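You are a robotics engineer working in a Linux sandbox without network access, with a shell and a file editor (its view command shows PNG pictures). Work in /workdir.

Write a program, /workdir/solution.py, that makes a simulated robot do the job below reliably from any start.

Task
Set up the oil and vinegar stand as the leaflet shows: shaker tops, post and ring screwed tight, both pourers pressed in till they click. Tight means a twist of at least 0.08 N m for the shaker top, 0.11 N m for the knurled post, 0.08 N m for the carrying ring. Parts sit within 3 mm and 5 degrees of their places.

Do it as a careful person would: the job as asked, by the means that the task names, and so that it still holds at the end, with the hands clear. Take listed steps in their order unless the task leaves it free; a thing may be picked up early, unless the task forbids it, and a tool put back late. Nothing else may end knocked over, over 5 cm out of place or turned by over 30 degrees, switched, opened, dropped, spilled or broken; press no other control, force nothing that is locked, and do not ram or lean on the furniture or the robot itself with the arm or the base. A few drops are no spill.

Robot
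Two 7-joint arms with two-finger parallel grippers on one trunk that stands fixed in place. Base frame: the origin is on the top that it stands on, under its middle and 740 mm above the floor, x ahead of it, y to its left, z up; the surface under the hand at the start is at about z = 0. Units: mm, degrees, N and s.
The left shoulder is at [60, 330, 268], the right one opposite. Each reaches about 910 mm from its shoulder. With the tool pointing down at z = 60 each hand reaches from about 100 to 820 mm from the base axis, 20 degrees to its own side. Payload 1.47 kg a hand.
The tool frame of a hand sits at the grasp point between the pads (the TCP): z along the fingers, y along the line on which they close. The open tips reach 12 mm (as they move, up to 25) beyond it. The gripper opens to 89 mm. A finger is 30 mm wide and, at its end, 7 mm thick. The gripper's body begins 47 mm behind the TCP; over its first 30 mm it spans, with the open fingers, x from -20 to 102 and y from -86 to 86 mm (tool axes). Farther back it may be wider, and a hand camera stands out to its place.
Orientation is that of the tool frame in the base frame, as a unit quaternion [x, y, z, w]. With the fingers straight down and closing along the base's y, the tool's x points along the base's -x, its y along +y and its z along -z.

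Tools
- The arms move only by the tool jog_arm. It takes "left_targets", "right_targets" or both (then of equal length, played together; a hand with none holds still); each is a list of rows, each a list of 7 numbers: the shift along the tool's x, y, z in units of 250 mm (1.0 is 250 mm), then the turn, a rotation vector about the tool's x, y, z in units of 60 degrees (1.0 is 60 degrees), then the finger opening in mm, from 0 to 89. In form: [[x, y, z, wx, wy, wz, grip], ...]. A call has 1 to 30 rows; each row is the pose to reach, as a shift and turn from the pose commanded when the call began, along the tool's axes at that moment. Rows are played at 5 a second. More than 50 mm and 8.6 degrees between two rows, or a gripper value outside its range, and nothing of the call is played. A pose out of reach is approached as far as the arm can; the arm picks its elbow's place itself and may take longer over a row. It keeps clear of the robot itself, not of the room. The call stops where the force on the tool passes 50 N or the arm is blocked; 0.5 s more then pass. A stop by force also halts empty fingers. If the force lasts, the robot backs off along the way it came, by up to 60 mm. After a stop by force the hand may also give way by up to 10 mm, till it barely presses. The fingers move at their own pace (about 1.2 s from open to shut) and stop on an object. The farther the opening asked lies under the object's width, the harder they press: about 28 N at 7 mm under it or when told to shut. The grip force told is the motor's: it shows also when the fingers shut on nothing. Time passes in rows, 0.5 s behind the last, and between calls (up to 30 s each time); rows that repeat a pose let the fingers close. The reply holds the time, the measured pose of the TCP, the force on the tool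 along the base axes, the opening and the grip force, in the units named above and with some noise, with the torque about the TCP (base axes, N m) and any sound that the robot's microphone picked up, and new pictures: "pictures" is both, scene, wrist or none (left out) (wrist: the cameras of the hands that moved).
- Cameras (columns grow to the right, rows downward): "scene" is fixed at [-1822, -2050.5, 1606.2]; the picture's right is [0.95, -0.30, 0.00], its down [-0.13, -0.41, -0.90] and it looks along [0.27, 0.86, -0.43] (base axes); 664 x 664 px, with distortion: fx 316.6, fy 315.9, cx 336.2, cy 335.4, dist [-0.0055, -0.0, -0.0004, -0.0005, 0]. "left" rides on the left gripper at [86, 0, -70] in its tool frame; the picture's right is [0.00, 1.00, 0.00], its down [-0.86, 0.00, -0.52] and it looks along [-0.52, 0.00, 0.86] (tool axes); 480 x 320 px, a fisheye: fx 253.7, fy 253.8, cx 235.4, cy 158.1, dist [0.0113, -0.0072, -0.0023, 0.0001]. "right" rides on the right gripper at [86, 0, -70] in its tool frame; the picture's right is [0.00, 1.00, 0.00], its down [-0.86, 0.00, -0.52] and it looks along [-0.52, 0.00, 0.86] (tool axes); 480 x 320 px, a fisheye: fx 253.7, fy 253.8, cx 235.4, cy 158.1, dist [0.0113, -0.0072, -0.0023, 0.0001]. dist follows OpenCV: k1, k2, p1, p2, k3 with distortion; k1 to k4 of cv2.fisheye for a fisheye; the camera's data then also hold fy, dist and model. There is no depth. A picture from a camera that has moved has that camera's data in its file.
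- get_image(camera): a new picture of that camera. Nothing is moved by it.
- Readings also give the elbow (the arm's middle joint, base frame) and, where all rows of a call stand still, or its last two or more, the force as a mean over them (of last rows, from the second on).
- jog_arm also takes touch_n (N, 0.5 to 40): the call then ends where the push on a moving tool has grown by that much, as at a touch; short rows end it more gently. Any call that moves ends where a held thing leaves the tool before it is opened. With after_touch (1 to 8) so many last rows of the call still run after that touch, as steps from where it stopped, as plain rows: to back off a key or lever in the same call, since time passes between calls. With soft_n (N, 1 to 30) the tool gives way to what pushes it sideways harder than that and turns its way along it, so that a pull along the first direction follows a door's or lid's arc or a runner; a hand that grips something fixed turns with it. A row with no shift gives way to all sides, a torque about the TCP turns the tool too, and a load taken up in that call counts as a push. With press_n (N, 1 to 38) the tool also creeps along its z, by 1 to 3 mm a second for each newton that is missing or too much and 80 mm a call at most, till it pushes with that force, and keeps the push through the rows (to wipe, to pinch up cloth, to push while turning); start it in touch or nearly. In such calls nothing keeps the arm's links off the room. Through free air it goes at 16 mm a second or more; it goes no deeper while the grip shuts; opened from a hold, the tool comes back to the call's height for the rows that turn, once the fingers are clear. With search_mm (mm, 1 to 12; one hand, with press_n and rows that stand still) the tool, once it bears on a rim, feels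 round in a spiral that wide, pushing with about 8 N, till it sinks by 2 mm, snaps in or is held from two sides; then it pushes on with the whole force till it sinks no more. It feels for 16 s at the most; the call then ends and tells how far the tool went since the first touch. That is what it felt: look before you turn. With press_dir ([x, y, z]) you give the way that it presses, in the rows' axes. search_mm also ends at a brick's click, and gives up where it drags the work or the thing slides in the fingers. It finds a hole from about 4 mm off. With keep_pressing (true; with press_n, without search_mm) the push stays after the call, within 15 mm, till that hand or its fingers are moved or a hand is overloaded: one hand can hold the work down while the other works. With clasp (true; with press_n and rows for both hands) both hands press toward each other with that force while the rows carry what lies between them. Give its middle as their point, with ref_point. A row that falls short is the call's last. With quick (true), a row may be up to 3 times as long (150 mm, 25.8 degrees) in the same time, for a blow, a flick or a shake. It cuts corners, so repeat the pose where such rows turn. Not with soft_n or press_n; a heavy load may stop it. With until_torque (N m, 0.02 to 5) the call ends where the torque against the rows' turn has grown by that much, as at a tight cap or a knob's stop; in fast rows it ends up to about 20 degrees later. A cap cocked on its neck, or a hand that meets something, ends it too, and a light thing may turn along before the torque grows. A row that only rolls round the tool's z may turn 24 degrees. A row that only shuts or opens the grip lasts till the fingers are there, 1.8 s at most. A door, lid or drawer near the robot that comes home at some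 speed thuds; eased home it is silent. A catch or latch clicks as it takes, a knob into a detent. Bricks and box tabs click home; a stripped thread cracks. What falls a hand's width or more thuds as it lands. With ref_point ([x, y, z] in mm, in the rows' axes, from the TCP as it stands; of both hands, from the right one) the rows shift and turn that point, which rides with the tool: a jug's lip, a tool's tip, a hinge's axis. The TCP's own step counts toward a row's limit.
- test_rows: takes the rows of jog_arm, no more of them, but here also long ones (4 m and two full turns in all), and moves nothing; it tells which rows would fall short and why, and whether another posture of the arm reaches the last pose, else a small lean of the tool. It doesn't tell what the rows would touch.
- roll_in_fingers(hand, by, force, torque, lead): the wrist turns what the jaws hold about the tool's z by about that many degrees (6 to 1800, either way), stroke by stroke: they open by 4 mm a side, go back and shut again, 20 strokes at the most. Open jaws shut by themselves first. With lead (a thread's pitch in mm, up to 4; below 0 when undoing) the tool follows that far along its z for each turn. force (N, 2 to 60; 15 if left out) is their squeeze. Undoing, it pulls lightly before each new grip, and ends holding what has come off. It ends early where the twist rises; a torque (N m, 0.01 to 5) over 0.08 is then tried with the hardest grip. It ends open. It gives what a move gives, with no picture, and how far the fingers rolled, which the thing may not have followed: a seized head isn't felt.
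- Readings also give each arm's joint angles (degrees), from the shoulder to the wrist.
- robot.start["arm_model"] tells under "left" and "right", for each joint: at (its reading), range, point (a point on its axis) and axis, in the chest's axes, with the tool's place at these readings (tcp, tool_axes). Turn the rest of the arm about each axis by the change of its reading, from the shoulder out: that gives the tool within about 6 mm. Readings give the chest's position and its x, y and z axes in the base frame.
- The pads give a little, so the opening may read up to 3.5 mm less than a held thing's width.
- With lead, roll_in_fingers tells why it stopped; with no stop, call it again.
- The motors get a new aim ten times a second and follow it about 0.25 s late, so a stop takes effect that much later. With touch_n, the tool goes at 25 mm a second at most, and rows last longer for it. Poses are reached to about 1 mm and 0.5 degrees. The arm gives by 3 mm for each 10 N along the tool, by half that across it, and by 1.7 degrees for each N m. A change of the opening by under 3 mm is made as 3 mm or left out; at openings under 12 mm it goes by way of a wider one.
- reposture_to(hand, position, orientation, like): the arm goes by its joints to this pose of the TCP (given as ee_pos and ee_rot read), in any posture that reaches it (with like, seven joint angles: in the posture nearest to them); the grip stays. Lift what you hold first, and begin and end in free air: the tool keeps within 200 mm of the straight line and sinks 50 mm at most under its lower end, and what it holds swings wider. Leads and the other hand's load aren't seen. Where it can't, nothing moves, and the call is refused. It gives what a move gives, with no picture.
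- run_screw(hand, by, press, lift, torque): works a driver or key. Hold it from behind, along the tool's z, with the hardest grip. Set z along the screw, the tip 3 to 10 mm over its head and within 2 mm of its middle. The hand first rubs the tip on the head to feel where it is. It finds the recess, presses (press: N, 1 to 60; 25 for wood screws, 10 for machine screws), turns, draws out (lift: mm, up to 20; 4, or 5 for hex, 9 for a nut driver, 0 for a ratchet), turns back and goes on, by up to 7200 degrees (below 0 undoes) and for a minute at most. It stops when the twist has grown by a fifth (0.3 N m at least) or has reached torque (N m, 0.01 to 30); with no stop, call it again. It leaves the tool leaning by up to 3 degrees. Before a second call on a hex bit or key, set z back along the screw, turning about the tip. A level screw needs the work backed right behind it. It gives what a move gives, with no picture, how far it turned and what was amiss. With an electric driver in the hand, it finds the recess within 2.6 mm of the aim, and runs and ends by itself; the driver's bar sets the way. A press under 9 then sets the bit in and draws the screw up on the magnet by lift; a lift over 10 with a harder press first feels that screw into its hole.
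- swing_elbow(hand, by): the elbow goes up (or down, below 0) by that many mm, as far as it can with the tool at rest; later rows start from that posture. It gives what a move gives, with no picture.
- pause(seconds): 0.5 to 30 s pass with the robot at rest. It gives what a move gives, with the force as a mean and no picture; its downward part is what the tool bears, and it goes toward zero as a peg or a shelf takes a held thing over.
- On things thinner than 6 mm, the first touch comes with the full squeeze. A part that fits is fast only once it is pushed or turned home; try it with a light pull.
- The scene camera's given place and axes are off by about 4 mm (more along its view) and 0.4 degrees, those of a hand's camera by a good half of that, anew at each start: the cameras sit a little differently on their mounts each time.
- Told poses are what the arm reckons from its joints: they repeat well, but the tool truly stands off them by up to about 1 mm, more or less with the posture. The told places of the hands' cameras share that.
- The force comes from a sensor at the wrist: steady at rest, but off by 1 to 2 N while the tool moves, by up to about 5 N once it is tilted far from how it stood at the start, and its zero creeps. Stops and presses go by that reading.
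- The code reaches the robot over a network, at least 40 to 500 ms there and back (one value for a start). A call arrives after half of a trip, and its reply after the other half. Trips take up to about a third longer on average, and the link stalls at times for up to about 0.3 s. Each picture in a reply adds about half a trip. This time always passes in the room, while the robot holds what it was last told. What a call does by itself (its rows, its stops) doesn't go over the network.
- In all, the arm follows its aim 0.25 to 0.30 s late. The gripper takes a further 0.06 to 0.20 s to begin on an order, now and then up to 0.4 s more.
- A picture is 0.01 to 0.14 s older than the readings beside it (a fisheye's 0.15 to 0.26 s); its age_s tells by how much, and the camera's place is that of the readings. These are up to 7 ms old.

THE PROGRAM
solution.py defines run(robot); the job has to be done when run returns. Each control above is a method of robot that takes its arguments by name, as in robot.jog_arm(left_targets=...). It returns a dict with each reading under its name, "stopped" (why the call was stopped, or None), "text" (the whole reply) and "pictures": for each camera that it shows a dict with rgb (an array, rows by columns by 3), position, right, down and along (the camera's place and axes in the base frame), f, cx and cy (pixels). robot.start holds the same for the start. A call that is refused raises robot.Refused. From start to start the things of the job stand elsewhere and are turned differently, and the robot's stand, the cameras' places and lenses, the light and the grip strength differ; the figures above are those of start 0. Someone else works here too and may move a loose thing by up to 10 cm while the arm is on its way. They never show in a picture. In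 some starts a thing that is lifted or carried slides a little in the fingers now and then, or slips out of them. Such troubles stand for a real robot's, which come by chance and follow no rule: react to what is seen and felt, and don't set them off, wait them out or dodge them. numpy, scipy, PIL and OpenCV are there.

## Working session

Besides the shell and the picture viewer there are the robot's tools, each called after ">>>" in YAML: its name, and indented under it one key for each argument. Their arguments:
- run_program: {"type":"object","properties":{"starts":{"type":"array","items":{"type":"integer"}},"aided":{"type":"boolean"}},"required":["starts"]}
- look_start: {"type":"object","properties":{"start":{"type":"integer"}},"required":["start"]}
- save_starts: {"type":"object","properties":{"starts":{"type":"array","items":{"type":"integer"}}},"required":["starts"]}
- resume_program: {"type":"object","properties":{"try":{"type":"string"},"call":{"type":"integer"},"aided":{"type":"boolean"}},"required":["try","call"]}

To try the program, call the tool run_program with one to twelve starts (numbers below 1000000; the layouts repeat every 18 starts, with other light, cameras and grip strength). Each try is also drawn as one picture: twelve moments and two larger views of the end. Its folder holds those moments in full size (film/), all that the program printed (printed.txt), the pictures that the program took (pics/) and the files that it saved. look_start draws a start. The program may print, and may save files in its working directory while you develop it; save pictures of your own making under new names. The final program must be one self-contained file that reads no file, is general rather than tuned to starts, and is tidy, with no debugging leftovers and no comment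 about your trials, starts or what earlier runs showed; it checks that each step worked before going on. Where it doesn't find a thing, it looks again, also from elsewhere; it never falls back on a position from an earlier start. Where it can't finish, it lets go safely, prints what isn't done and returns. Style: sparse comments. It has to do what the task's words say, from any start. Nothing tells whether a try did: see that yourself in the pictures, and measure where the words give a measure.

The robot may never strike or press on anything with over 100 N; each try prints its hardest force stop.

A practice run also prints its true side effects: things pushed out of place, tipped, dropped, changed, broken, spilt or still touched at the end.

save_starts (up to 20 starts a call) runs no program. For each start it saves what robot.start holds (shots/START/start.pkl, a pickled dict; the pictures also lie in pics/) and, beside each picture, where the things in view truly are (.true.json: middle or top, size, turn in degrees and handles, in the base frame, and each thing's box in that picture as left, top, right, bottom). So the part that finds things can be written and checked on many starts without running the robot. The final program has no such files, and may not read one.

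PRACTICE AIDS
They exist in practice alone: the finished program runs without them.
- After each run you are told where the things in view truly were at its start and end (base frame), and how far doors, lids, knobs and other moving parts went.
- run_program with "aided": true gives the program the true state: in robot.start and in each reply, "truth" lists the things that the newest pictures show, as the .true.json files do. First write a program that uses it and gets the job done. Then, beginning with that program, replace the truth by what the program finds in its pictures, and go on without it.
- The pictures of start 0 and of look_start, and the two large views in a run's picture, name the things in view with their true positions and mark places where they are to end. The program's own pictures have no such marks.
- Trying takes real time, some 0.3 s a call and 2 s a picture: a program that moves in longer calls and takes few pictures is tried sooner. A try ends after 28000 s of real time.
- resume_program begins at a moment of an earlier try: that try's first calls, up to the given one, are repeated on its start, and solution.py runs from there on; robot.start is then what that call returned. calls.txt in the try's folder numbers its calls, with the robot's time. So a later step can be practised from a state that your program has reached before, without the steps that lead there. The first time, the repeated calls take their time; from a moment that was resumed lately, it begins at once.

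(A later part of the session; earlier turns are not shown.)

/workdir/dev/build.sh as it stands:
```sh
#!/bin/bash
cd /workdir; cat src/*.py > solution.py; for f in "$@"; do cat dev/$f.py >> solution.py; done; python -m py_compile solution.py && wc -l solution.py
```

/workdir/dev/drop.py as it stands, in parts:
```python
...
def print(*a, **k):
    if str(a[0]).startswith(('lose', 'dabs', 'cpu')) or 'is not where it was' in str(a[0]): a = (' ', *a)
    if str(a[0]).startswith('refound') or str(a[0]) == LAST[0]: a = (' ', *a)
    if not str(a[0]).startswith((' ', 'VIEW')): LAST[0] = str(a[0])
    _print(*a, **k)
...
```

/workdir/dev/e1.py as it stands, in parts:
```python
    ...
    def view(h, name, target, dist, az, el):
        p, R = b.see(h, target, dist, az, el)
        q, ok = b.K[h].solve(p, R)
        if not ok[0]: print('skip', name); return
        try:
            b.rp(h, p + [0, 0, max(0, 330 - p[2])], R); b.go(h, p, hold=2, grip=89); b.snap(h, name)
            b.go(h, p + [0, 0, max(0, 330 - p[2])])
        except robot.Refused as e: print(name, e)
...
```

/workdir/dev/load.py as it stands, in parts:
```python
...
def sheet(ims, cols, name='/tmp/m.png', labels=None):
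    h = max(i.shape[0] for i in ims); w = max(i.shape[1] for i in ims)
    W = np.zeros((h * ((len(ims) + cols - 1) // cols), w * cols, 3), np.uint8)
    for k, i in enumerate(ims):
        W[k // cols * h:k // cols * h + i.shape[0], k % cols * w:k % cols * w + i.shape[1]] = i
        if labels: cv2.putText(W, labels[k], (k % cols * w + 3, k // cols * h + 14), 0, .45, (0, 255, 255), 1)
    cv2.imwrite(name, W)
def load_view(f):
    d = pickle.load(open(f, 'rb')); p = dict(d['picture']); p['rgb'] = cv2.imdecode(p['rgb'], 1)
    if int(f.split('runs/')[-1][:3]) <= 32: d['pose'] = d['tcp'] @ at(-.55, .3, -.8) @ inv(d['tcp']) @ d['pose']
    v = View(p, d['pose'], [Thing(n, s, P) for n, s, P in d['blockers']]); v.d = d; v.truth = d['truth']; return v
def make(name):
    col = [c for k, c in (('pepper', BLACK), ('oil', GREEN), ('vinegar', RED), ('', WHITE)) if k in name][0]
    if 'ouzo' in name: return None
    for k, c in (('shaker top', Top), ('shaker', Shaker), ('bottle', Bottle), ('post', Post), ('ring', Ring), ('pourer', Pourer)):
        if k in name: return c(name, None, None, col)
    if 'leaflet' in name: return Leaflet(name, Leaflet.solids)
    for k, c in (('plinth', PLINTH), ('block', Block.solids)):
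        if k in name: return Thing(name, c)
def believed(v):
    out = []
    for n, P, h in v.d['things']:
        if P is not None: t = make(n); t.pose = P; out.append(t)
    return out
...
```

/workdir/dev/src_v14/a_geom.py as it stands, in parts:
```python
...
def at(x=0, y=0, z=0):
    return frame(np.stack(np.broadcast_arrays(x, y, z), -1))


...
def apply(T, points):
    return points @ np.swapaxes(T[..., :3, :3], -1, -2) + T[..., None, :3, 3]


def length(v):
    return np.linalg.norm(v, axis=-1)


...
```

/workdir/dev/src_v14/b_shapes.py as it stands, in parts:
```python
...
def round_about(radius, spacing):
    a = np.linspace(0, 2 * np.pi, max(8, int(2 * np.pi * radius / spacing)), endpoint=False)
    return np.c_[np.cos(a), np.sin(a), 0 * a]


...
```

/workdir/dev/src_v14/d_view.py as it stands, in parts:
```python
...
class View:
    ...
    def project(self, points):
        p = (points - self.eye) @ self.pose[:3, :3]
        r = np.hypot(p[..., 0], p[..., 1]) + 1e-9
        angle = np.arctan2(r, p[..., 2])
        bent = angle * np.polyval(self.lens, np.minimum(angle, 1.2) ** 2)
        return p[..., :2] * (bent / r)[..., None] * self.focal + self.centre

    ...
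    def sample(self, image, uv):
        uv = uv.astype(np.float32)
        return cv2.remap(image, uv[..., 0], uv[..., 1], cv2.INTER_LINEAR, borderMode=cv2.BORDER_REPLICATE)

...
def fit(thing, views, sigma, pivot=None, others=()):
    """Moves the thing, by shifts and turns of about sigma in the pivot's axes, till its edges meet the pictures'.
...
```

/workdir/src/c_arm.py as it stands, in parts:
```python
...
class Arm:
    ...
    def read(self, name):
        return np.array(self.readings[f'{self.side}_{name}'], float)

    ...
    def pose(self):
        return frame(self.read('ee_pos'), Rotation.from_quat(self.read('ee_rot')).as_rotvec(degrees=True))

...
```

View /tmp/final97.png

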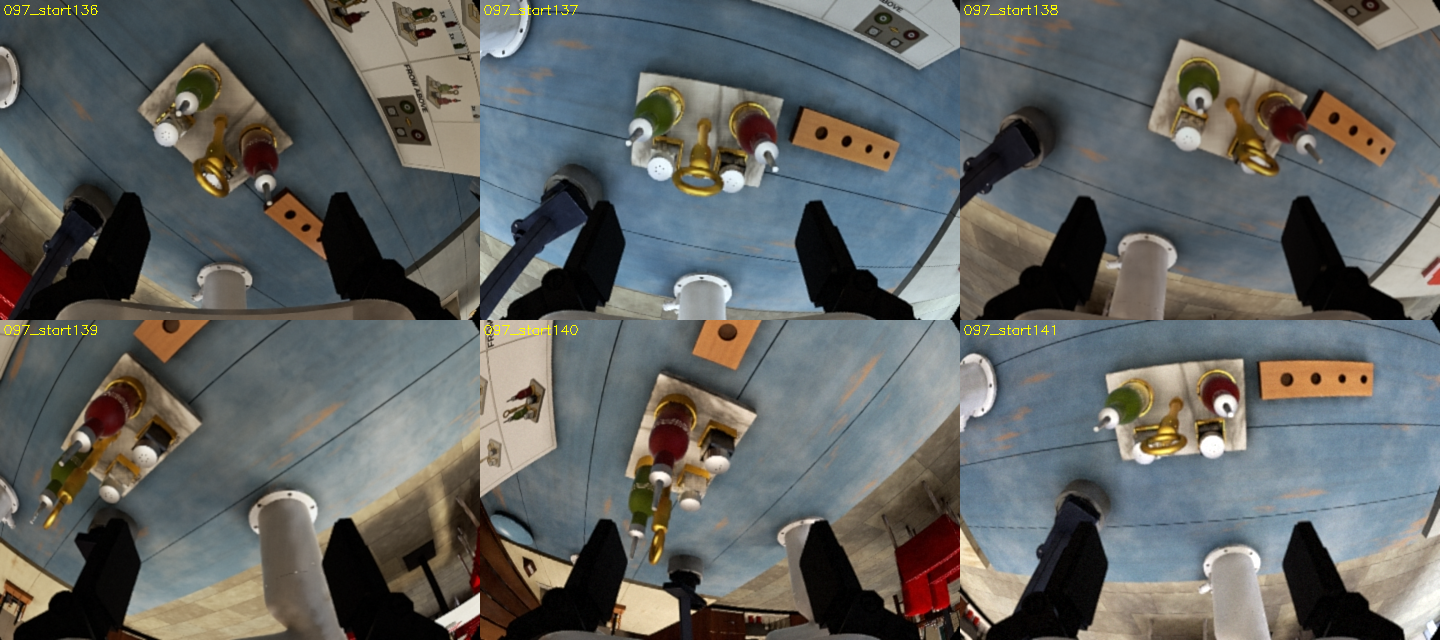

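View /tmp/a_097_start137.png

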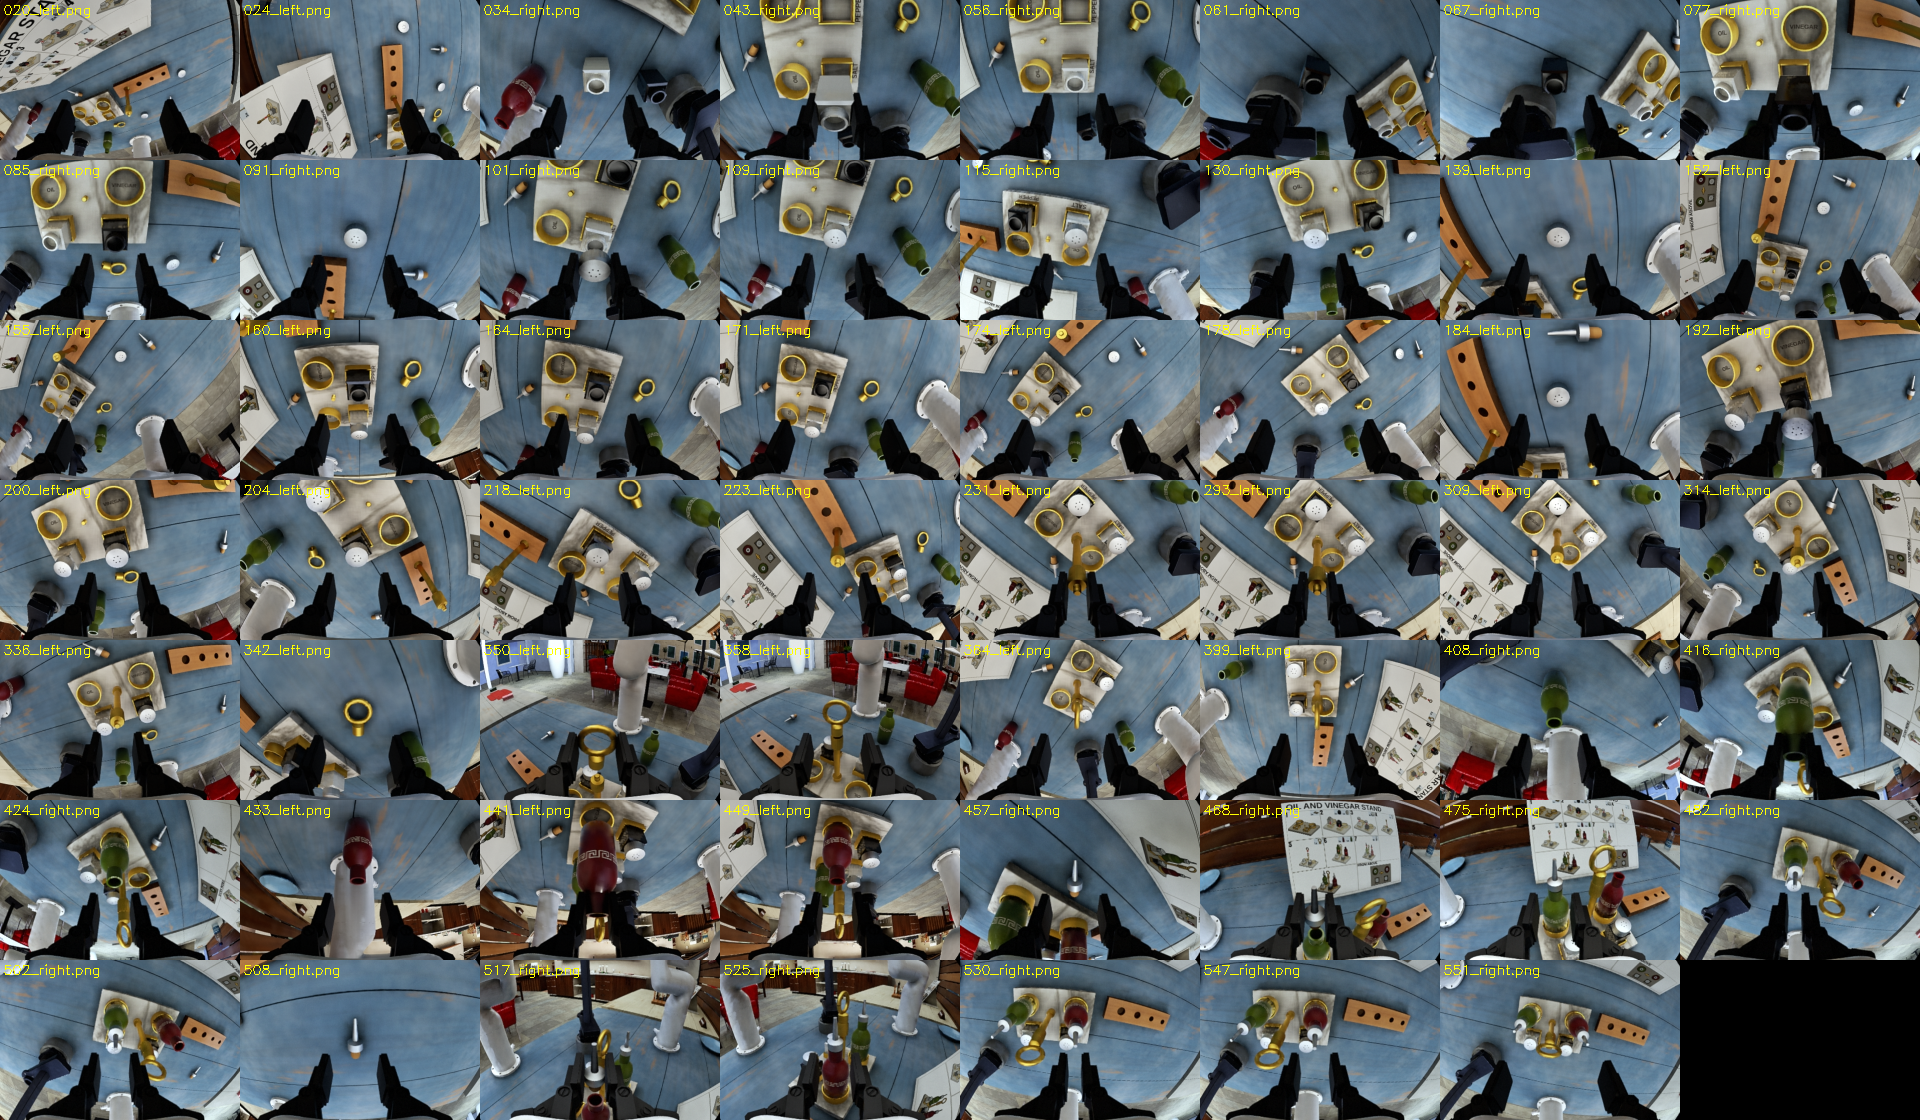

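View /tmp/a_097_start141.png

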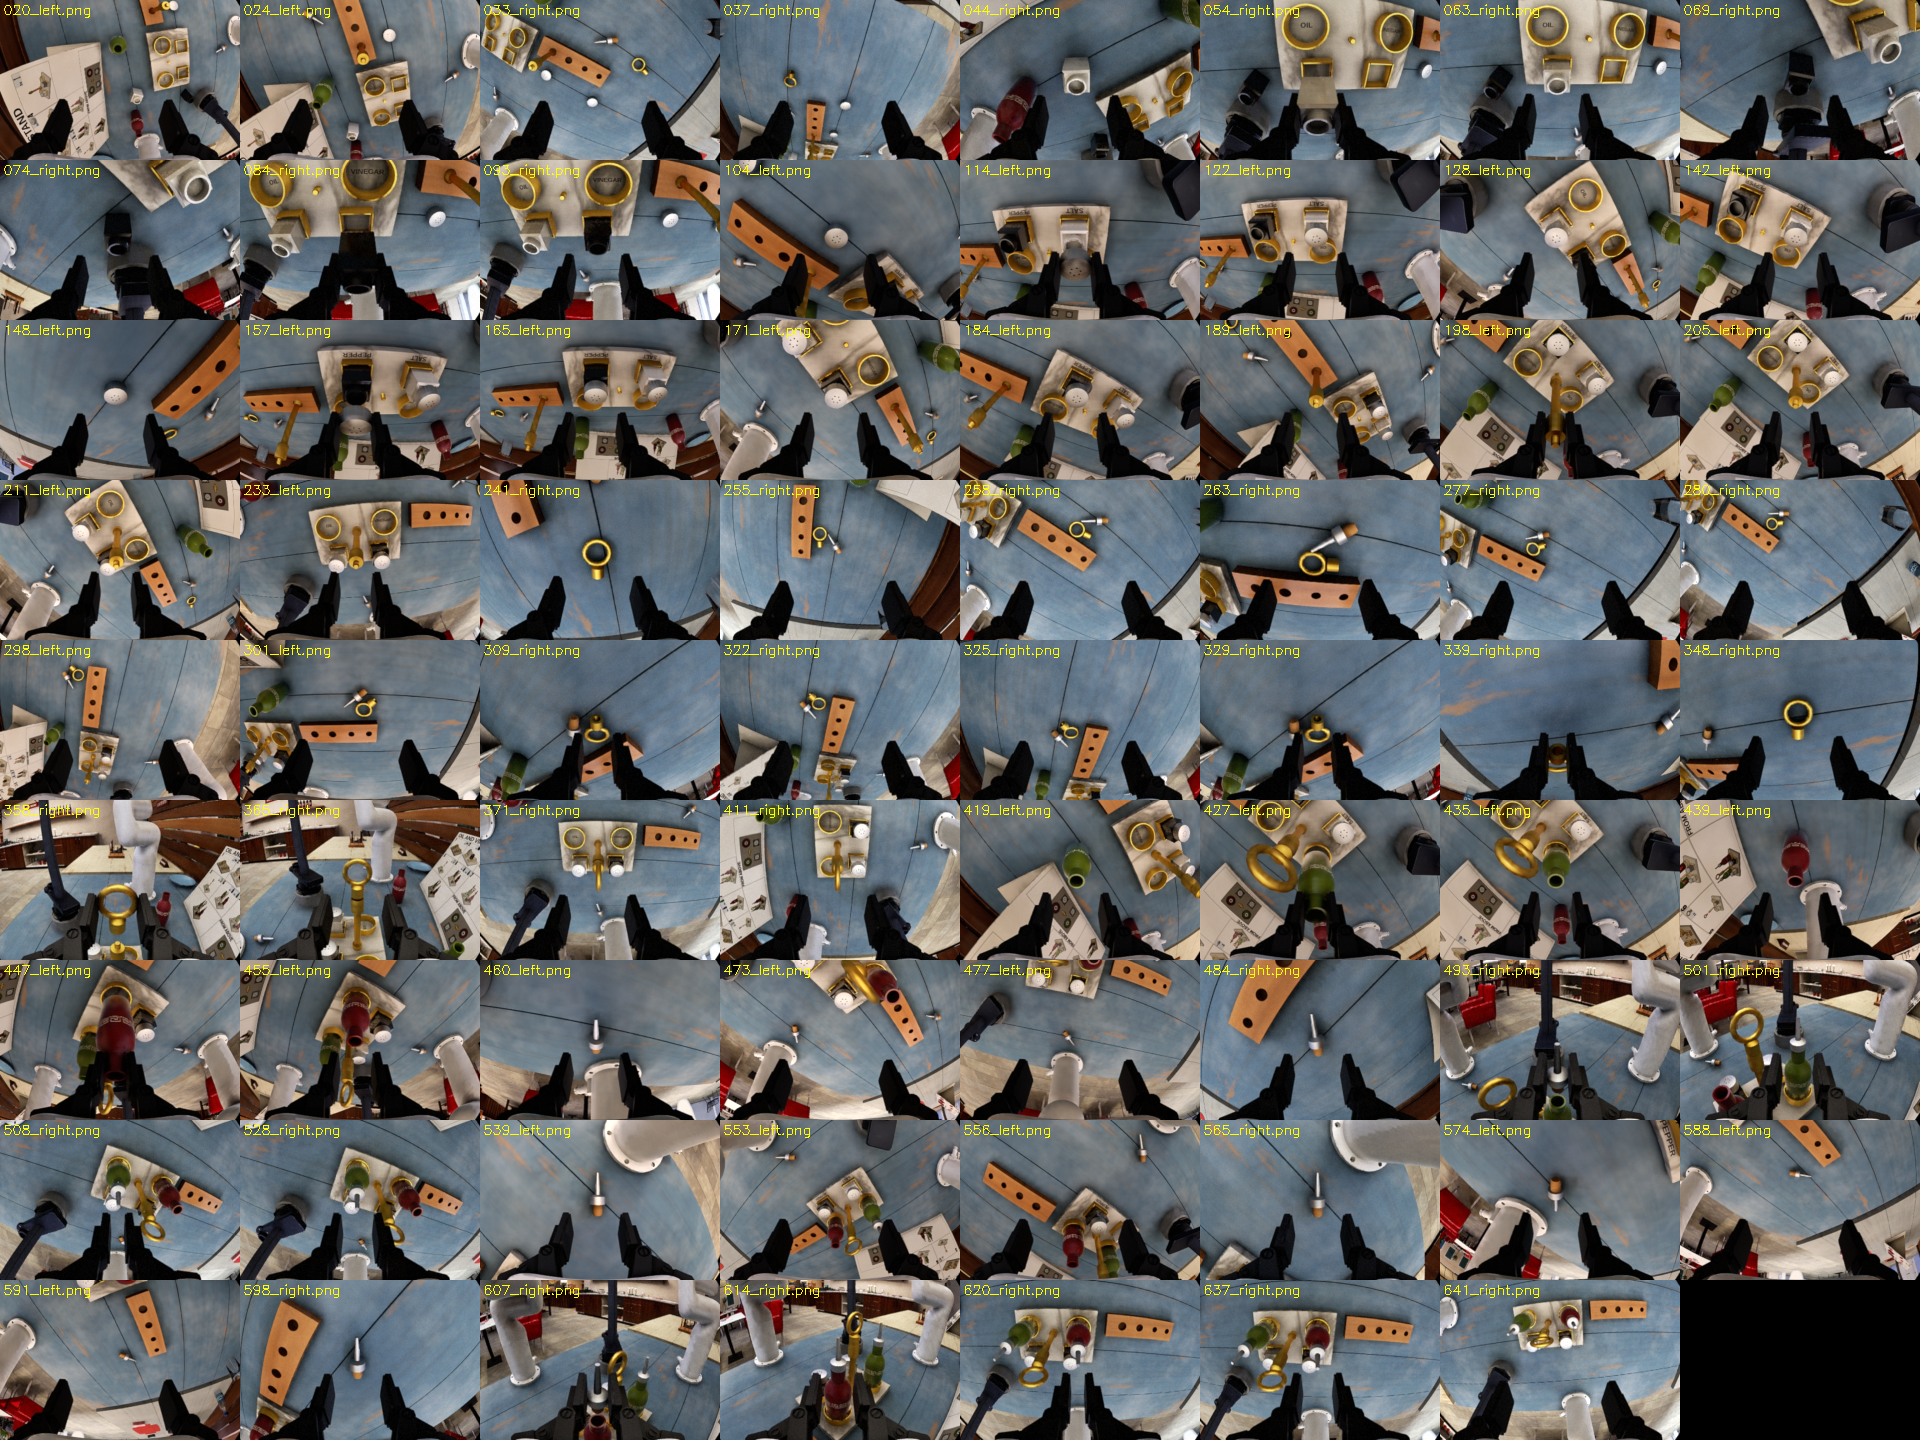

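```bash
cd /workdir && cat dev/load.py; cat src/g_find.py; python - <<'EOF'
exec(open('/workdir/dev/load.py').read())
d='/workdir/runs/097_start137/pics/'
fs=[d+f for f in ('139_left','152_left','155_left','160_left','164_left','171_left')]
sheet([cv2.imread(f+'.png') for f in fs],3,labels=[os.path.basename(f) for f in fs])
import json
for f in fs: 
    j=json.load(open(f+'.json')); print(f[-8:], j)
EOF
dev/build.sh aid
```

```text
import glob, pickle, json, time, sys, os
for _f in sorted(glob.glob('/workdir/src/*.py')): exec(compile(open(_f).read(), _f, 'exec'))
np.set_printoptions(precision=2, suppress=True, linewidth=200)
def overlay(view, things, others=(), s=4, crop=None, gamma=.7, pad=14, rot=True):
    im = (255 * (np.clip(np.exp(view.image / 130) - 30, 0, 255) / 255) ** gamma).astype(np.uint8)[..., ::-1]
    im = cv2.resize(im, None, fx=s, fy=s, interpolation=cv2.INTER_CUBIC); allp = []
    for t in things:
        P = view.visible_edges(t, [o for o in others if o is not t])
        if not len(P): continue
        uv, n, c = view.across_edges(t.pose, P, 3); off, st = nearest_edge(c); allp.append(uv)
        for p, o, k in zip(uv, off, st):
            cv2.circle(im, tuple(np.rint((p + .5) * s - .5).astype(int).tolist()), 1, (0, 255, 0) if abs(o) < 1 and k > 7 else (0, 0, 255), -1)
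    if crop and allp:
        uv = np.vstack(allp); c = (uv.min(0) + uv.max(0)) / 2; h = max((uv.max(0) - uv.min(0)) / 2) + pad
        M = np.array([[crop / (2 * h * s), 0, -(c[0] - h) * crop / (2 * h)], [0, crop / (2 * h * s), -(c[1] - h) * crop / (2 * h)]])
        im = cv2.warpAffine(im, M, (crop, crop))
    elif crop: im = cv2.resize(im, (crop, crop))
    return np.ascontiguousarray(im[::-1, ::-1]) if rot else im
def sheet(ims, cols, name='/tmp/m.png', labels=None):
    h = max(i.shape[0] for i in ims); w = max(i.shape[1] for i in ims)
    W = np.zeros((h * ((len(ims) + cols - 1) // cols), w * cols, 3), np.uint8)
    for k, i in enumerate(ims):
        W[k // cols * h:k // cols * h + i.shape[0], k % cols * w:k % cols * w + i.shape[1]] = i
        if labels: cv2.putText(W, labels[k], (k % cols * w + 3, k // cols * h + 14), 0, .45, (0, 255, 255), 1)
    cv2.imwrite(name, W)
def load_view(f):
    d = pickle.load(open(f, 'rb')); p = dict(d['picture']); p['rgb'] = cv2.imdecode(p['rgb'], 1)
    if int(f.split('runs/')[-1][:3]) <= 32: d['pose'] = d['tcp'] @ at(-.55, .3, -.8) @ inv(d['tcp']) @ d['pose']
    v = View(p, d['pose'], [Thing(n, s, P) for n, s, P in d['blockers']]); v.d = d; v.truth = d['truth']; return v
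def make(name):
    col = [c for k, c in (('pepper', BLACK), ('oil', GREEN), ('vinegar', RED), ('', WHITE)) if k in name][0]
    if 'ouzo' in name: return None
    for k, c in (('shaker top', Top), ('shaker', Shaker), ('bottle', Bottle), ('post', Post), ('ring', Ring), ('pourer', Pourer)):
        if k in name: return c(name, None, None, col)
    if 'leaflet' in name: return Leaflet(name, Leaflet.solids)
    for k, c in (('plinth', PLINTH), ('block', Block.solids)):
        if k in name: return Thing(name, c)
def believed(v):
    out = []
    for n, P, h in v.d['things']:
        if P is not None: t = make(n); t.pose = P; out.append(t)
    return out
def views(run, ns=None):
    fs = sorted(glob.glob(f'/workdir/runs/{run}/v???.pkl'))
    return [load_view(f) for f in fs if ns is None or int(f[-7:-4]) in ns]
COL = np.array([[255, 255, 255], [160, 0, 160], [0, 200, 0], [0, 0, 255], [0, 255, 255], [0, 120, 255], [110, 50, 0]])
def paint(e, things=(), s=1):
    im = (2 * e.maps.clip(0) @ COL + 60 * (e.maps == 0).all(-1, keepdims=True)).clip(0, 255).astype(np.uint8); im = cv2.resize(im, None, fx=s, fy=s)
    for t in things:
        for p, k in zip(e.view.project(apply(t.pose, t.skin)), t.skin_kinds): cv2.circle(im, tuple(np.rint(p * s).clip(-9, 9999).astype(int).tolist()), 1, (255, 255, 0) if k == TABLE else (255, 0, 255), -1)
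    return im
# ---------------------------------------------------------------- finding things

# Lightness, yellowness and redness of each material, counted from the table's, and how much they vary.
TONES = np.float32([[1 / 3, 1 / 3, 1 / 3], [.5, .5, -1], [.65, -1.35, .7]])
MATERIALS = [([40, 27, 0], [45, 9, 5]), ([-145, 11, 3], [38, 11, 6]), ([-90, 67, -44], [42, 28, 20]),
             ([-115, 46, 41], [42, 20, 20]), ([-20, 108, -36], [55, 30, 14]), ([-10, 83, -3], [45, 20, 8])]
COMPASS = round_about(12, 2 * np.pi)[:, :2]


def density(tones, mean, spread):
    spread = np.float32(spread)
    return np.prod((1 + ((tones - np.float32(mean)) / spread) ** 2 / 6) ** -3.5 / spread, -1)


class Evidence:
    """For each pixel of a view and each material: 0.5 if it shows there, -0.5 if not, 0 if known things leave it open."""

    def __init__(self, view, things):
        self.view, self.rays, self.doubtful, self.searched = view, np.float32(view.rays()), [], set()
        self.maps = np.zeros(self.rays.shape[:2] + (TABLE + 1,), np.float32)
        ground = view.eye - self.rays * view.eye[2] / np.minimum(self.rays[..., 2:], -.01)
        blocked = view.covered(view.blockers, 3) | ~view.inside(view.pixels(), 1)
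        table = (length(ground - [330, 0, 0]) < 420) & (ground[..., 0] > 30) & ~blocked & ~view.covered(things)
        if table.sum() < 1500:
            return
        tones = view.image @ TONES.T
        light, yellow, _ = np.median(tones[table], 0)
        tones -= np.median(tones[table & (tones[..., 1] <= yellow) & (tones[..., 0] > light - 60)], 0)
        weight = np.exp(-length(tones / np.float32([50, 9, 7])) ** 2)
        sums = cv2.GaussianBlur(np.dstack([tones * weight[..., None], weight]), (0, 0), 12)
        local = tones - np.minimum(sums[..., :3] / (sums[..., 3:] + .02), np.float32([70, 9, 9]))
        bare, shaded, scuffed = (density(local, [0, 0, 0], [10, 4, 3]), density(local, [-35, 0, 0], [25, 5, 4]),
                                 density(local, [5, 25, 0], [10, 18, 4]))
        odds = np.dstack([density(tones, *material) for material in MATERIALS] + [4 * bare + shaded + .15 * scuffed])
        self.maps[~blocked] = (odds / (odds.sum(-1, keepdims=True) + 1e-8) - .5)[~blocked]
        self.doubtful = [thing for thing in things if self.bare_share(thing) > .35]
        for thing in things:
            self.explain(thing)

    def bare_share(self, thing):
        """How much of the thing lies where the picture shows the table."""
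        points, matt = thing.posed_skin(thing.pose)
        return np.mean(self.lookup(self.view.project(points[matt & (thing.skin_kinds != TABLE)]), TABLE) > .2)

    def explain(self, thing):
        """A known thing may hide anything. Other materials than its own count only before the plinth and the block."""
        for kind in np.unique(thing.hull[:, 8]).astype(int):
            unexplained = np.arange(TABLE + 1) != kind
            unexplained[[RED, WOOD, TABLE]] &= kind != WOOD, kind != BRASS, False
            pixels = self.view.covered([thing], 2, kind)
            self.maps[pixels] = self.maps[pixels].clip(0) * unexplained * (not isinstance(thing, (Leaflet, Part)))

    def lookup(self, uv, kinds):
        u, v = np.moveaxis(np.rint(uv).astype(int), -1, 0)
        return self.maps[v.clip(0, self.maps.shape[0] - 1), u.clip(0, self.maps.shape[1] - 1), kinds]

    def likeness(self, thing, poses):
        """From 0 to 1: whether the thing's materials show where the poses put them, with table round about."""
        points, matt = thing.posed_skin(poses)
        shown = self.lookup(self.view.project(points), thing.skin_kinds)
        groups = thing.skin_kinds[:, None] == np.unique(thing.skin_kinds)
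        shares = (matt * (shown + .5) * (shown != 0)) @ groups / (matt * np.where(shown == 0, .3, 1) @ groups)
        shares = np.sort(shares)[:, -2:]  # further materials may well be hidden
        uv = self.view.project(apply(poses, thing.shell[:, np.r_[0:16:2, 32:48:2]].reshape(-1, 3)))
        margin = 3 + 400 / length(poses[:, None, None, :3, 3] - self.view.eye)
        around = np.take_along_axis(uv, (uv @ COMPASS.T).argmax(1)[..., None], 1) + margin * COMPASS
        return shares.prod(1) ** (1 / shares.shape[1]) * np.sqrt(.5 + self.lookup(around, TABLE).mean(1))

    def guesses(self, thing, rests, n):
        """Poses at rest that put some point of the thing on a pixel of its material."""
        beside = cv2.GaussianBlur(self.maps[..., TABLE] + .5, (0, 0), 5) ** 2 * (self.rays[..., 2] < -.3)
        points = RNG.integers(len(thing.skin), size=n)
        pixels = np.zeros(n, int)
        for kind in np.unique(thing.skin_kinds):
            weight = np.cumsum(self.maps[..., kind].clip(0) * beside, dtype=float)
            these = thing.skin_kinds[points] == kind
            pixels[these] = np.searchsorted(weight, RNG.random(these.sum()) * weight[-1])
        poses = rot_z(RNG.uniform(0, 360, n)) @ rests[RNG.integers(len(rests), size=n)]
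        rays, offsets = self.rays.reshape(-1, 3)[pixels], apply(poses, thing.skin[points, None])[:, 0]
        poses[:, :3, 3] += self.view.eye + rays * (offsets[:, 2:] - self.view.eye[2]) / rays[:, 2:] - offsets
        return poses[thing.skin_kinds[points] != TABLE]


def shaken(thing, pose, n=20):
    """Poses round this one, half of them turned end for end."""
    middle = apply(pose, (thing.low + thing.high)[None] / 2)[0]
    moves = frame(middle + RNG.normal(0, 6, (n, 3)), RNG.normal(0, 12, (n, 3))) @ rot_z(180 * np.arange(n)) @ frame(-middle)
    return moves @ pose @ rot_z(RNG.normal(0, 20, n))


def distinct(points, apart, keep, together):
    """The numbers of the first points, with so many at most close together while there are others."""
    crowded = np.tril(cdist(points, points) < apart, -1).sum(1)
    return np.argsort(crowded // together, kind='stable')[:keep]


def candidates(thing, source, evidence, rest, possible, ground=None):
    """Distinct poses of the thing that suit the source picture, each moved to where it suits all the evidence best.
    With a ground they may lean and lie on what stands there."""
    middle, size, rests = (thing.low + thing.high) / 2, length(thing.high - thing.low), rest[None]
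    if ground:
        rests = frame(turn=RNG.normal(0, 15, (300, 3))) @ rest
        rests = at(z=RNG.uniform(0, 22, 300) - apply(rests, thing.skin)[..., 2].min(1)) @ rests
    poses = source.guesses(thing, rests, 16000)
    poses = ground.settle(thing, poses) if ground else poses
    poses = poses[possible(apply(poses, thing.skin[::4]))][:3000]
    scores = source.likeness(thing, poses)
    if not (scores > .1).any():
        return []
    for share, keep, tries in ((1, 40, 25), (.6, 20, 40), (.3, 8, 60), (.15, 4, 80), (.08, 4, 80)):
        poses = poses[np.argsort(-scores)[:300]]
        places = apply(poses, middle[None])
        order = distinct(places[:, 0], size / 3, keep, keep // 5 + 1)
        poses, places, keep = poses[order], places[order], len(order)
        shifts, turns = RNG.normal(size=(2, keep, tries, 3)) * share
        shifts *= (size / 12 + 3) * (1 - UP)
        turns *= 1500 / (size + 20) * (1 if ground else UP)
        turns[..., 2] += 90 * RNG.integers(4, size=(keep, tries)) * (RNG.random((keep, tries)) < .2)
        shifts[:, 0] = turns[:, 0] = 0
        trials = frame(places + shifts, turns * UP) @ frame(turn=turns * (1 - UP)) @ frame(-places) @ poses[:, None]
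        trials = ground.settle(thing, trials) if ground else trials
        totals = sum(each.likeness(thing, trials.reshape(-1, 4, 4)) for each in evidence).reshape(keep, tries)
        totals *= possible(apply(trials, thing.skin[::4]))
        poses, scores = trials[np.arange(keep), totals.argmax(1)], totals.max(1)
    return poses[np.argsort(-scores)]


def shows_holes(view, face):
    """Whether a shaker top's ring of six holes shows near the middle of this plane."""
    middles = np.mgrid[-5:5.1:.5, -5:5.1:.5, 0:1].reshape(3, -1).T
    shades = view.sample(view.image, view.project(apply(face, middles[:, None] + 5 * round_about(24, 6.28)))).mean(-1)
    waves = np.abs(np.fft.rfft(shades, norm='forward'))
    return np.max(waves[:, 6] - 2 * waves[:, [3, 4, 5, 7, 8]].mean(1)) > 1.5


def strange_edges(view, things):
    """The picture's edges that belong to none of the things: strength and doubled direction, as complex numbers."""
    down, right = np.gradient(view.image, axis=(0, 1))
    doubled = np.sum((down - 1j * right) ** 2, -1)
    steep = np.sqrt(np.abs(doubled)) + 1e-3
    crests, known = (steep - gaussian_filter(steep, 1.5)).clip(0), np.uint8(view.covered(view.blockers, 3))
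    for thing in things:
        edges = view.visible_edges(thing, things)
        dashes = view.project(apply(thing.pose, edges[:, None, :3] + edges[:, None, 3:6] * [[-3], [3]]))
        cv2.polylines(known, list(np.int32(dashes + .5)), False, 1, 2)
    return doubled / steep ** 2 * crests / (crests + 2) * (known == 0) * view.inside(view.pixels())


def outline_likeness(part, poses, view, strange):
    """How well the part's outline meets the strange edges. Matches that all run one way count little."""
    edges = part.outlines[((apply(inv(poses), view.eye[None])[:, 0] - part.waist * UP) @ ASPECTS.T).argmax(1)]
    uv, ahead = view.project(apply(poses, np.stack([edges[..., :3], edges[..., :3] + edges[..., 3:]])))
    doubled, (u, v) = (unit(ahead - uv) @ [1, -1j]) ** 2, np.moveaxis(np.rint(uv).astype(int), -1, 0)
    met = (strange[v.clip(0, strange.shape[0] - 1), u.clip(0, strange.shape[1] - 1)] * doubled).real
    return met.mean(1) - .7 * np.abs(np.mean(met * doubled, 1))


def tumbled(part, seat, places, views, things, ground, n=50000):
    """Distinct poses in which the part may perch on its seat, or lie any way up on the things near the places,
    judged by its outline alone."""
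    middle, size = (part.low + part.high) / 2, length(part.high - part.low)
    strange = {view: strange_edges(view, things) for view in views}
    turns = Rotation.from_quat(RNG.normal(size=(n, 4))).as_rotvec(degrees=True)
    poses = frame(RNG.choice(places, n) + RNG.normal(0, 40, (n, 3)), turns) @ frame(-middle)
    poses = at(z=RNG.uniform(0, 45, n) - apply(poses, part.skin)[..., 2].min(1)) @ poses
    if part.perches:
        shifts, turns = RNG.normal(size=(2, n // 10, 3))
        poses[::10] = frame(seat + part.overlap * UP + 6 * shifts, 12 * turns) @ rot_z(RNG.uniform(0, 360, n // 10))
    for blur, keep, tries in ((3, 800, 15), (2, 300, 25), (1.5, 80, 50), (1, 20, 100), (.8, 6, 1)):
        points = apply(poses, part.skin[::4])
        depths = ground.depth(points)
        over, buried = depths + points[..., 2] > 1, (depths > 1) & (points[..., 2] < 18)
        poses = poses[over.any(1) & ~buried.any(1) & (np.mean(depths > 2, 1) < .3)]
        scores = sum(outline_likeness(part, poses, view, gaussian_filter(strange[view], blur)) for view in views)
        poses = poses[np.argsort(-scores)[:2000]]
        middles = apply(poses, middle[None])
        order = distinct(np.c_[middles[:, 0], 20 * poses[:, :3, 2]], size / 5, keep, keep // 20 + 1)
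        shifts, turns = RNG.normal(size=(2, len(order), tries, 3)) * blur * (np.arange(tries) > 0)[:, None]
        poses = frame(middles[order] + shifts, turns * 160 / size) @ frame(-middles[order]) @ poses[order, None]
        poses = poses.reshape(-1, 4, 4)
    return poses


139_left {'position': [325.7, -318.7, 157.7], 'right': [-0.8696, -0.4936, 0.0002], 'down': [-0.4225, 0.7444, 0.5171], 'along': [-0.2554, 0.4495, -0.856], 'f': 253.7, 'cx': 235.4, 'cy': 158.1, 'fy': 253.8, 'dist': [0.0113, -0.0072, -0.0023, 0.0001], 'model': 'fisheye', 'age_s': 0.232}
152_left {'position': [445.7, -218.6, 315.2], 'right': [-0.5077, -0.8616, -0.0017], 'down': [-0.772, 0.454, 0.445], 'along': [-0.3826, 0.2272, -0.8955], 'f': 253.7, 'cx': 235.4, 'cy': 158.1, 'fy': 253.8, 'dist': [0.0113, -0.0072, -0.0023, 0.0001], 'model': 'fisheye', 'age_s': 0.207}
155_left {'position': [430.2, -240.3, 368.9], 'right': [-0.1284, -0.9918, -0.0004], 'down': [-0.8515, 0.1101, 0.5127], 'along': [-0.5084, 0.0662, -0.8586], 'f': 253.7, 'cx': 235.4, 'cy': 158.1, 'fy': 253.8, 'dist': [0.0113, -0.0072, -0.0023, 0.0001], 'model': 'fisheye', 'age_s': 0.208}
160_left {'position': [338.8, -164.5, 207.8], 'right': [-0.7149, -0.6988, 0.0227], 'down': [-0.5168, 0.5501, 0.6561], 'along': [-0.4709, 0.4573, -0.7544], 'f': 253.7, 'cx': 235.4, 'cy': 158.1, 'fy': 253.8, 'dist': [0.0113, -0.0072, -0.0023, 0.0001], 'model': 'fisheye', 'age_s': 0.212}
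164_left {'position': [334.7, -134.8, 231.6], 'right': [-0.5124, -0.8588, 0.0031], 'down': [-0.7327, 0.4391, 0.5199], 'along': [-0.4478, 0.2641, -0.8543], 'f': 253.7, 'cx': 235.4, 'cy': 158.1, 'fy': 253.8, 'dist': [0.0113, -0.0072, -0.0023, 0.0001], 'model': 'fisheye', 'age_s': 0.228}
171_left {'position': [319.6, -153.3, 264.2], 'right': [-0.4838, -0.8752, 0.0001], 'down': [-0.7748, 0.4283, 0.4651], 'along': [-0.4071, 0.2249, -0.8853], 'f': 253.7, 'cx': 235.4, 'cy': 158.1, 'fy': 253.8, 'dist': [0.0113, -0.0072, -0.0023, 0.0001], 'model': 'fisheye', 'age_s': 0.204}
2010 solution.py
```

View /tmp/m.png

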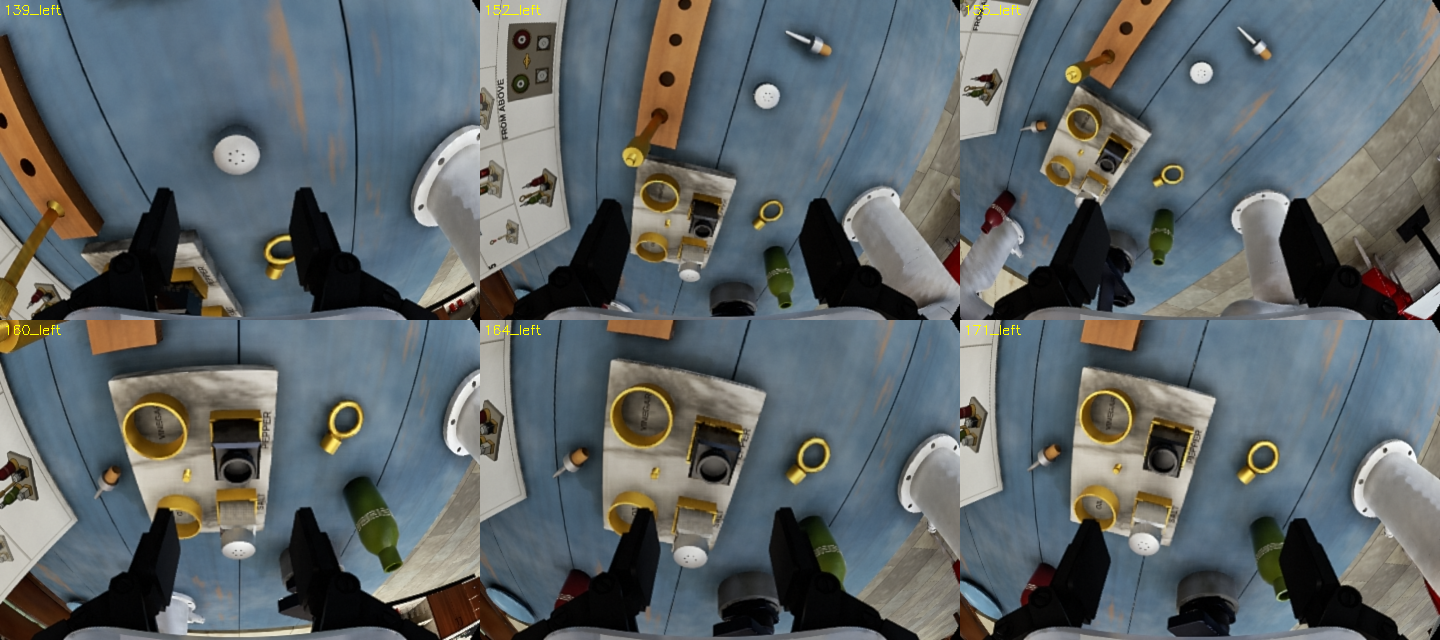

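>>> run_program:
  starts: [137]
  aided: true

```text
start 137: the program ran to its end; ended at 636 s after 407 calls; force stops 0; side effects: none; picture: runs/098_start137/film.png
truly, at the start (base frame, mm): salt shaker middle [127.0, 136.0, 29.0], turned 157.0 degrees; pepper shaker middle [72.0, 63.0, 29.0], turned -20.0 degrees; oil bottle middle [79.0, -131.0, 58.0], turned 11.0 degrees; vinegar bottle middle [159.0, 243.0, 58.0], turned 97.0 degrees; shaker top middle [523.0, -286.0, 9.0], turned 39.0 degrees; shaker top middle [282.0, -245.0, 9.0], turned -124.0 degrees; knurled post middle [403.0, -113.0, 75.0], turned -45.0 degrees; carrying ring middle [182.0, -162.0, 7.0], turned 18.0 degrees; pourer middle [393.0, -319.0, 11.0], turned -139.0 degrees; pourer middle [317.0, 66.0, 11.0], turned -91.0 degrees; leaflet middle [541.0, 104.0, 133.0], turned -43.0 degrees; fittings block middle [446.0, -155.0, 10.0], turned -45.0 degrees; marble plinth middle [251.0, -32.0, 20.0], turned -45.0 degrees
truly, at the end (base frame, mm): salt shaker middle [194.0, -25.0, 49.0], turned 135.0 degrees; pepper shaker middle [257.0, -89.0, 49.0], turned -44.0 degrees; oil bottle middle [232.0, 31.0, 78.0], turned 47.0 degrees; vinegar bottle middle [314.0, -51.0, 78.0], turned 105.0 degrees; shaker top middle [257.0, -89.0, 77.0], turned -142.0 degrees; shaker top middle [194.0, -25.0, 77.0], turned 32.0 degrees; knurled post middle [260.0, -23.0, 90.0], turned 1.0 degrees; carrying ring middle [260.0, -23.0, 179.0], turned -42.0 degrees; pourer middle [314.0, -51.0, 151.0], turned -15.0 degrees; pourer middle [232.0, 31.0, 151.0], turned -146.0 degrees
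50 The stand is set up.
50 cpu 42.955560407
```

```bash
cd /workdir && dev/build.sh && diff solution.py dev/solution_v18.py && echo restored
```

```text
1908 solution.py
restored
```

```bash
cd /workdir && export OMP_NUM_THREADS=1 && cat > dev/neck.py <<'EOF'
exec(open('/workdir/dev/load.py').read())
def holes(view, face):
    middles = np.mgrid[-5:5.1:.5, -5:5.1:.5, 0:1].reshape(3, -1).T
    shades = view.sample(view.image, view.project(apply(face, middles[:, None] + 5 * round_about(24, 6.28)))).mean(-1)
    waves = np.abs(np.fft.rfft(shades, norm='forward'))
    return np.max(waves[:, 6] - 2 * waves[:, [3, 4, 5, 7, 8]].mean(1))
pos, neg = [], []
seen = set()
for d in sorted(glob.glob('/workdir/runs/0[5-9]*'))[::-1]:
    st = d.split('start')[-1]
    fs = sorted(glob.glob(d + '/v???.pkl'))
    if st in seen or len(fs) < 20: continue
    seen.add(st)
    for f in fs[:34]:
        dd = pickle.load(open(f, 'rb'))
        if dd['why'] not in ('reach_down', 'check_seated'): continue
        v = load_view(f); things = believed(v); tcp = dd['tcp']
        for sh in [t for t in things if isinstance(t, Shaker)]:
            if length((sh.pose - tcp @ at(z=75))[:2, 3]) > 15 or abs(sh.pose[2, 3] - 20) > 4: continue
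            tops = [t for t in things if isinstance(t, Top) and length((t.pose - sh.pose)[:2, 3]) < 5]
            top = tops[0] if tops else make('shaker top')
            if not tops: top.pose = sh.pose @ at(z=50)
            s = fit(top, [v], [1.2, 1.2, 0, 0, 0, 0], None, [t for t in things if t is not top])
            (pos if tops else neg).append((s, holes(v, top.pose @ at(z=16)), 'pepper' in sh.name, dd['why'] == 'reach_down', int(st)))
pos, neg = np.array(pos), np.array(neg)
print(len(seen), len(pos), len(neg))
for name, a in (('top', pos), ('top rd', pos[pos[:, 3] > 0]), ('salt neck', neg[neg[:, 2] == 0]), ('pepper neck', neg[neg[:, 2] == 1])):
    print(name, 'fit', np.nanpercentile(a[:, 0], [0, 5, 25, 50, 75, 95, 100]), 'holes', np.percentile(a[:, 1], [0, 1, 5, 25, 50, 75, 95, 100]))
print(pos[np.argsort(pos[:, 1])[:8]])
EOF
timeout 550 python dev/neck.py
```

```text
42 138 46
top fit [0.54 0.61 0.69 0.75 0.8  0.88 0.98] holes [ 1.78  3.82  5.87  7.68  8.77 10.29 12.39 13.19]
top rd fit [0.54 0.59 0.67 0.74 0.78 0.84 0.85] holes [ 3.85  4.52  6.97  7.9   8.85 10.2  12.39 13.19]
salt neck fit [0.25 0.27 0.3  0.32 0.39 0.47 0.5 ] holes [-1.13 -1.06 -0.81 -0.47 -0.01  0.5   2.06  3.22]
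pepper neck fit [0.24 0.26 0.33 0.35 0.4  0.45 0.59] holes [-1.73 -1.67 -1.45 -0.72 -0.3   0.08  0.37  0.63]
[[  0.88   1.78   0.     0.    72.  ]
 [  0.7    3.8    1.     0.    81.  ]
 [  0.54   3.85   1.     1.    81.  ]
 [  0.82   4.21   0.     0.    76.  ]
 [  0.77   4.57   1.     0.    81.  ]
 [  0.74   5.34   0.     1.    68.  ]
 [  0.88   5.86   1.     0.   137.  ]
 [  0.83   5.87   1.     0.    76.  ]]
```

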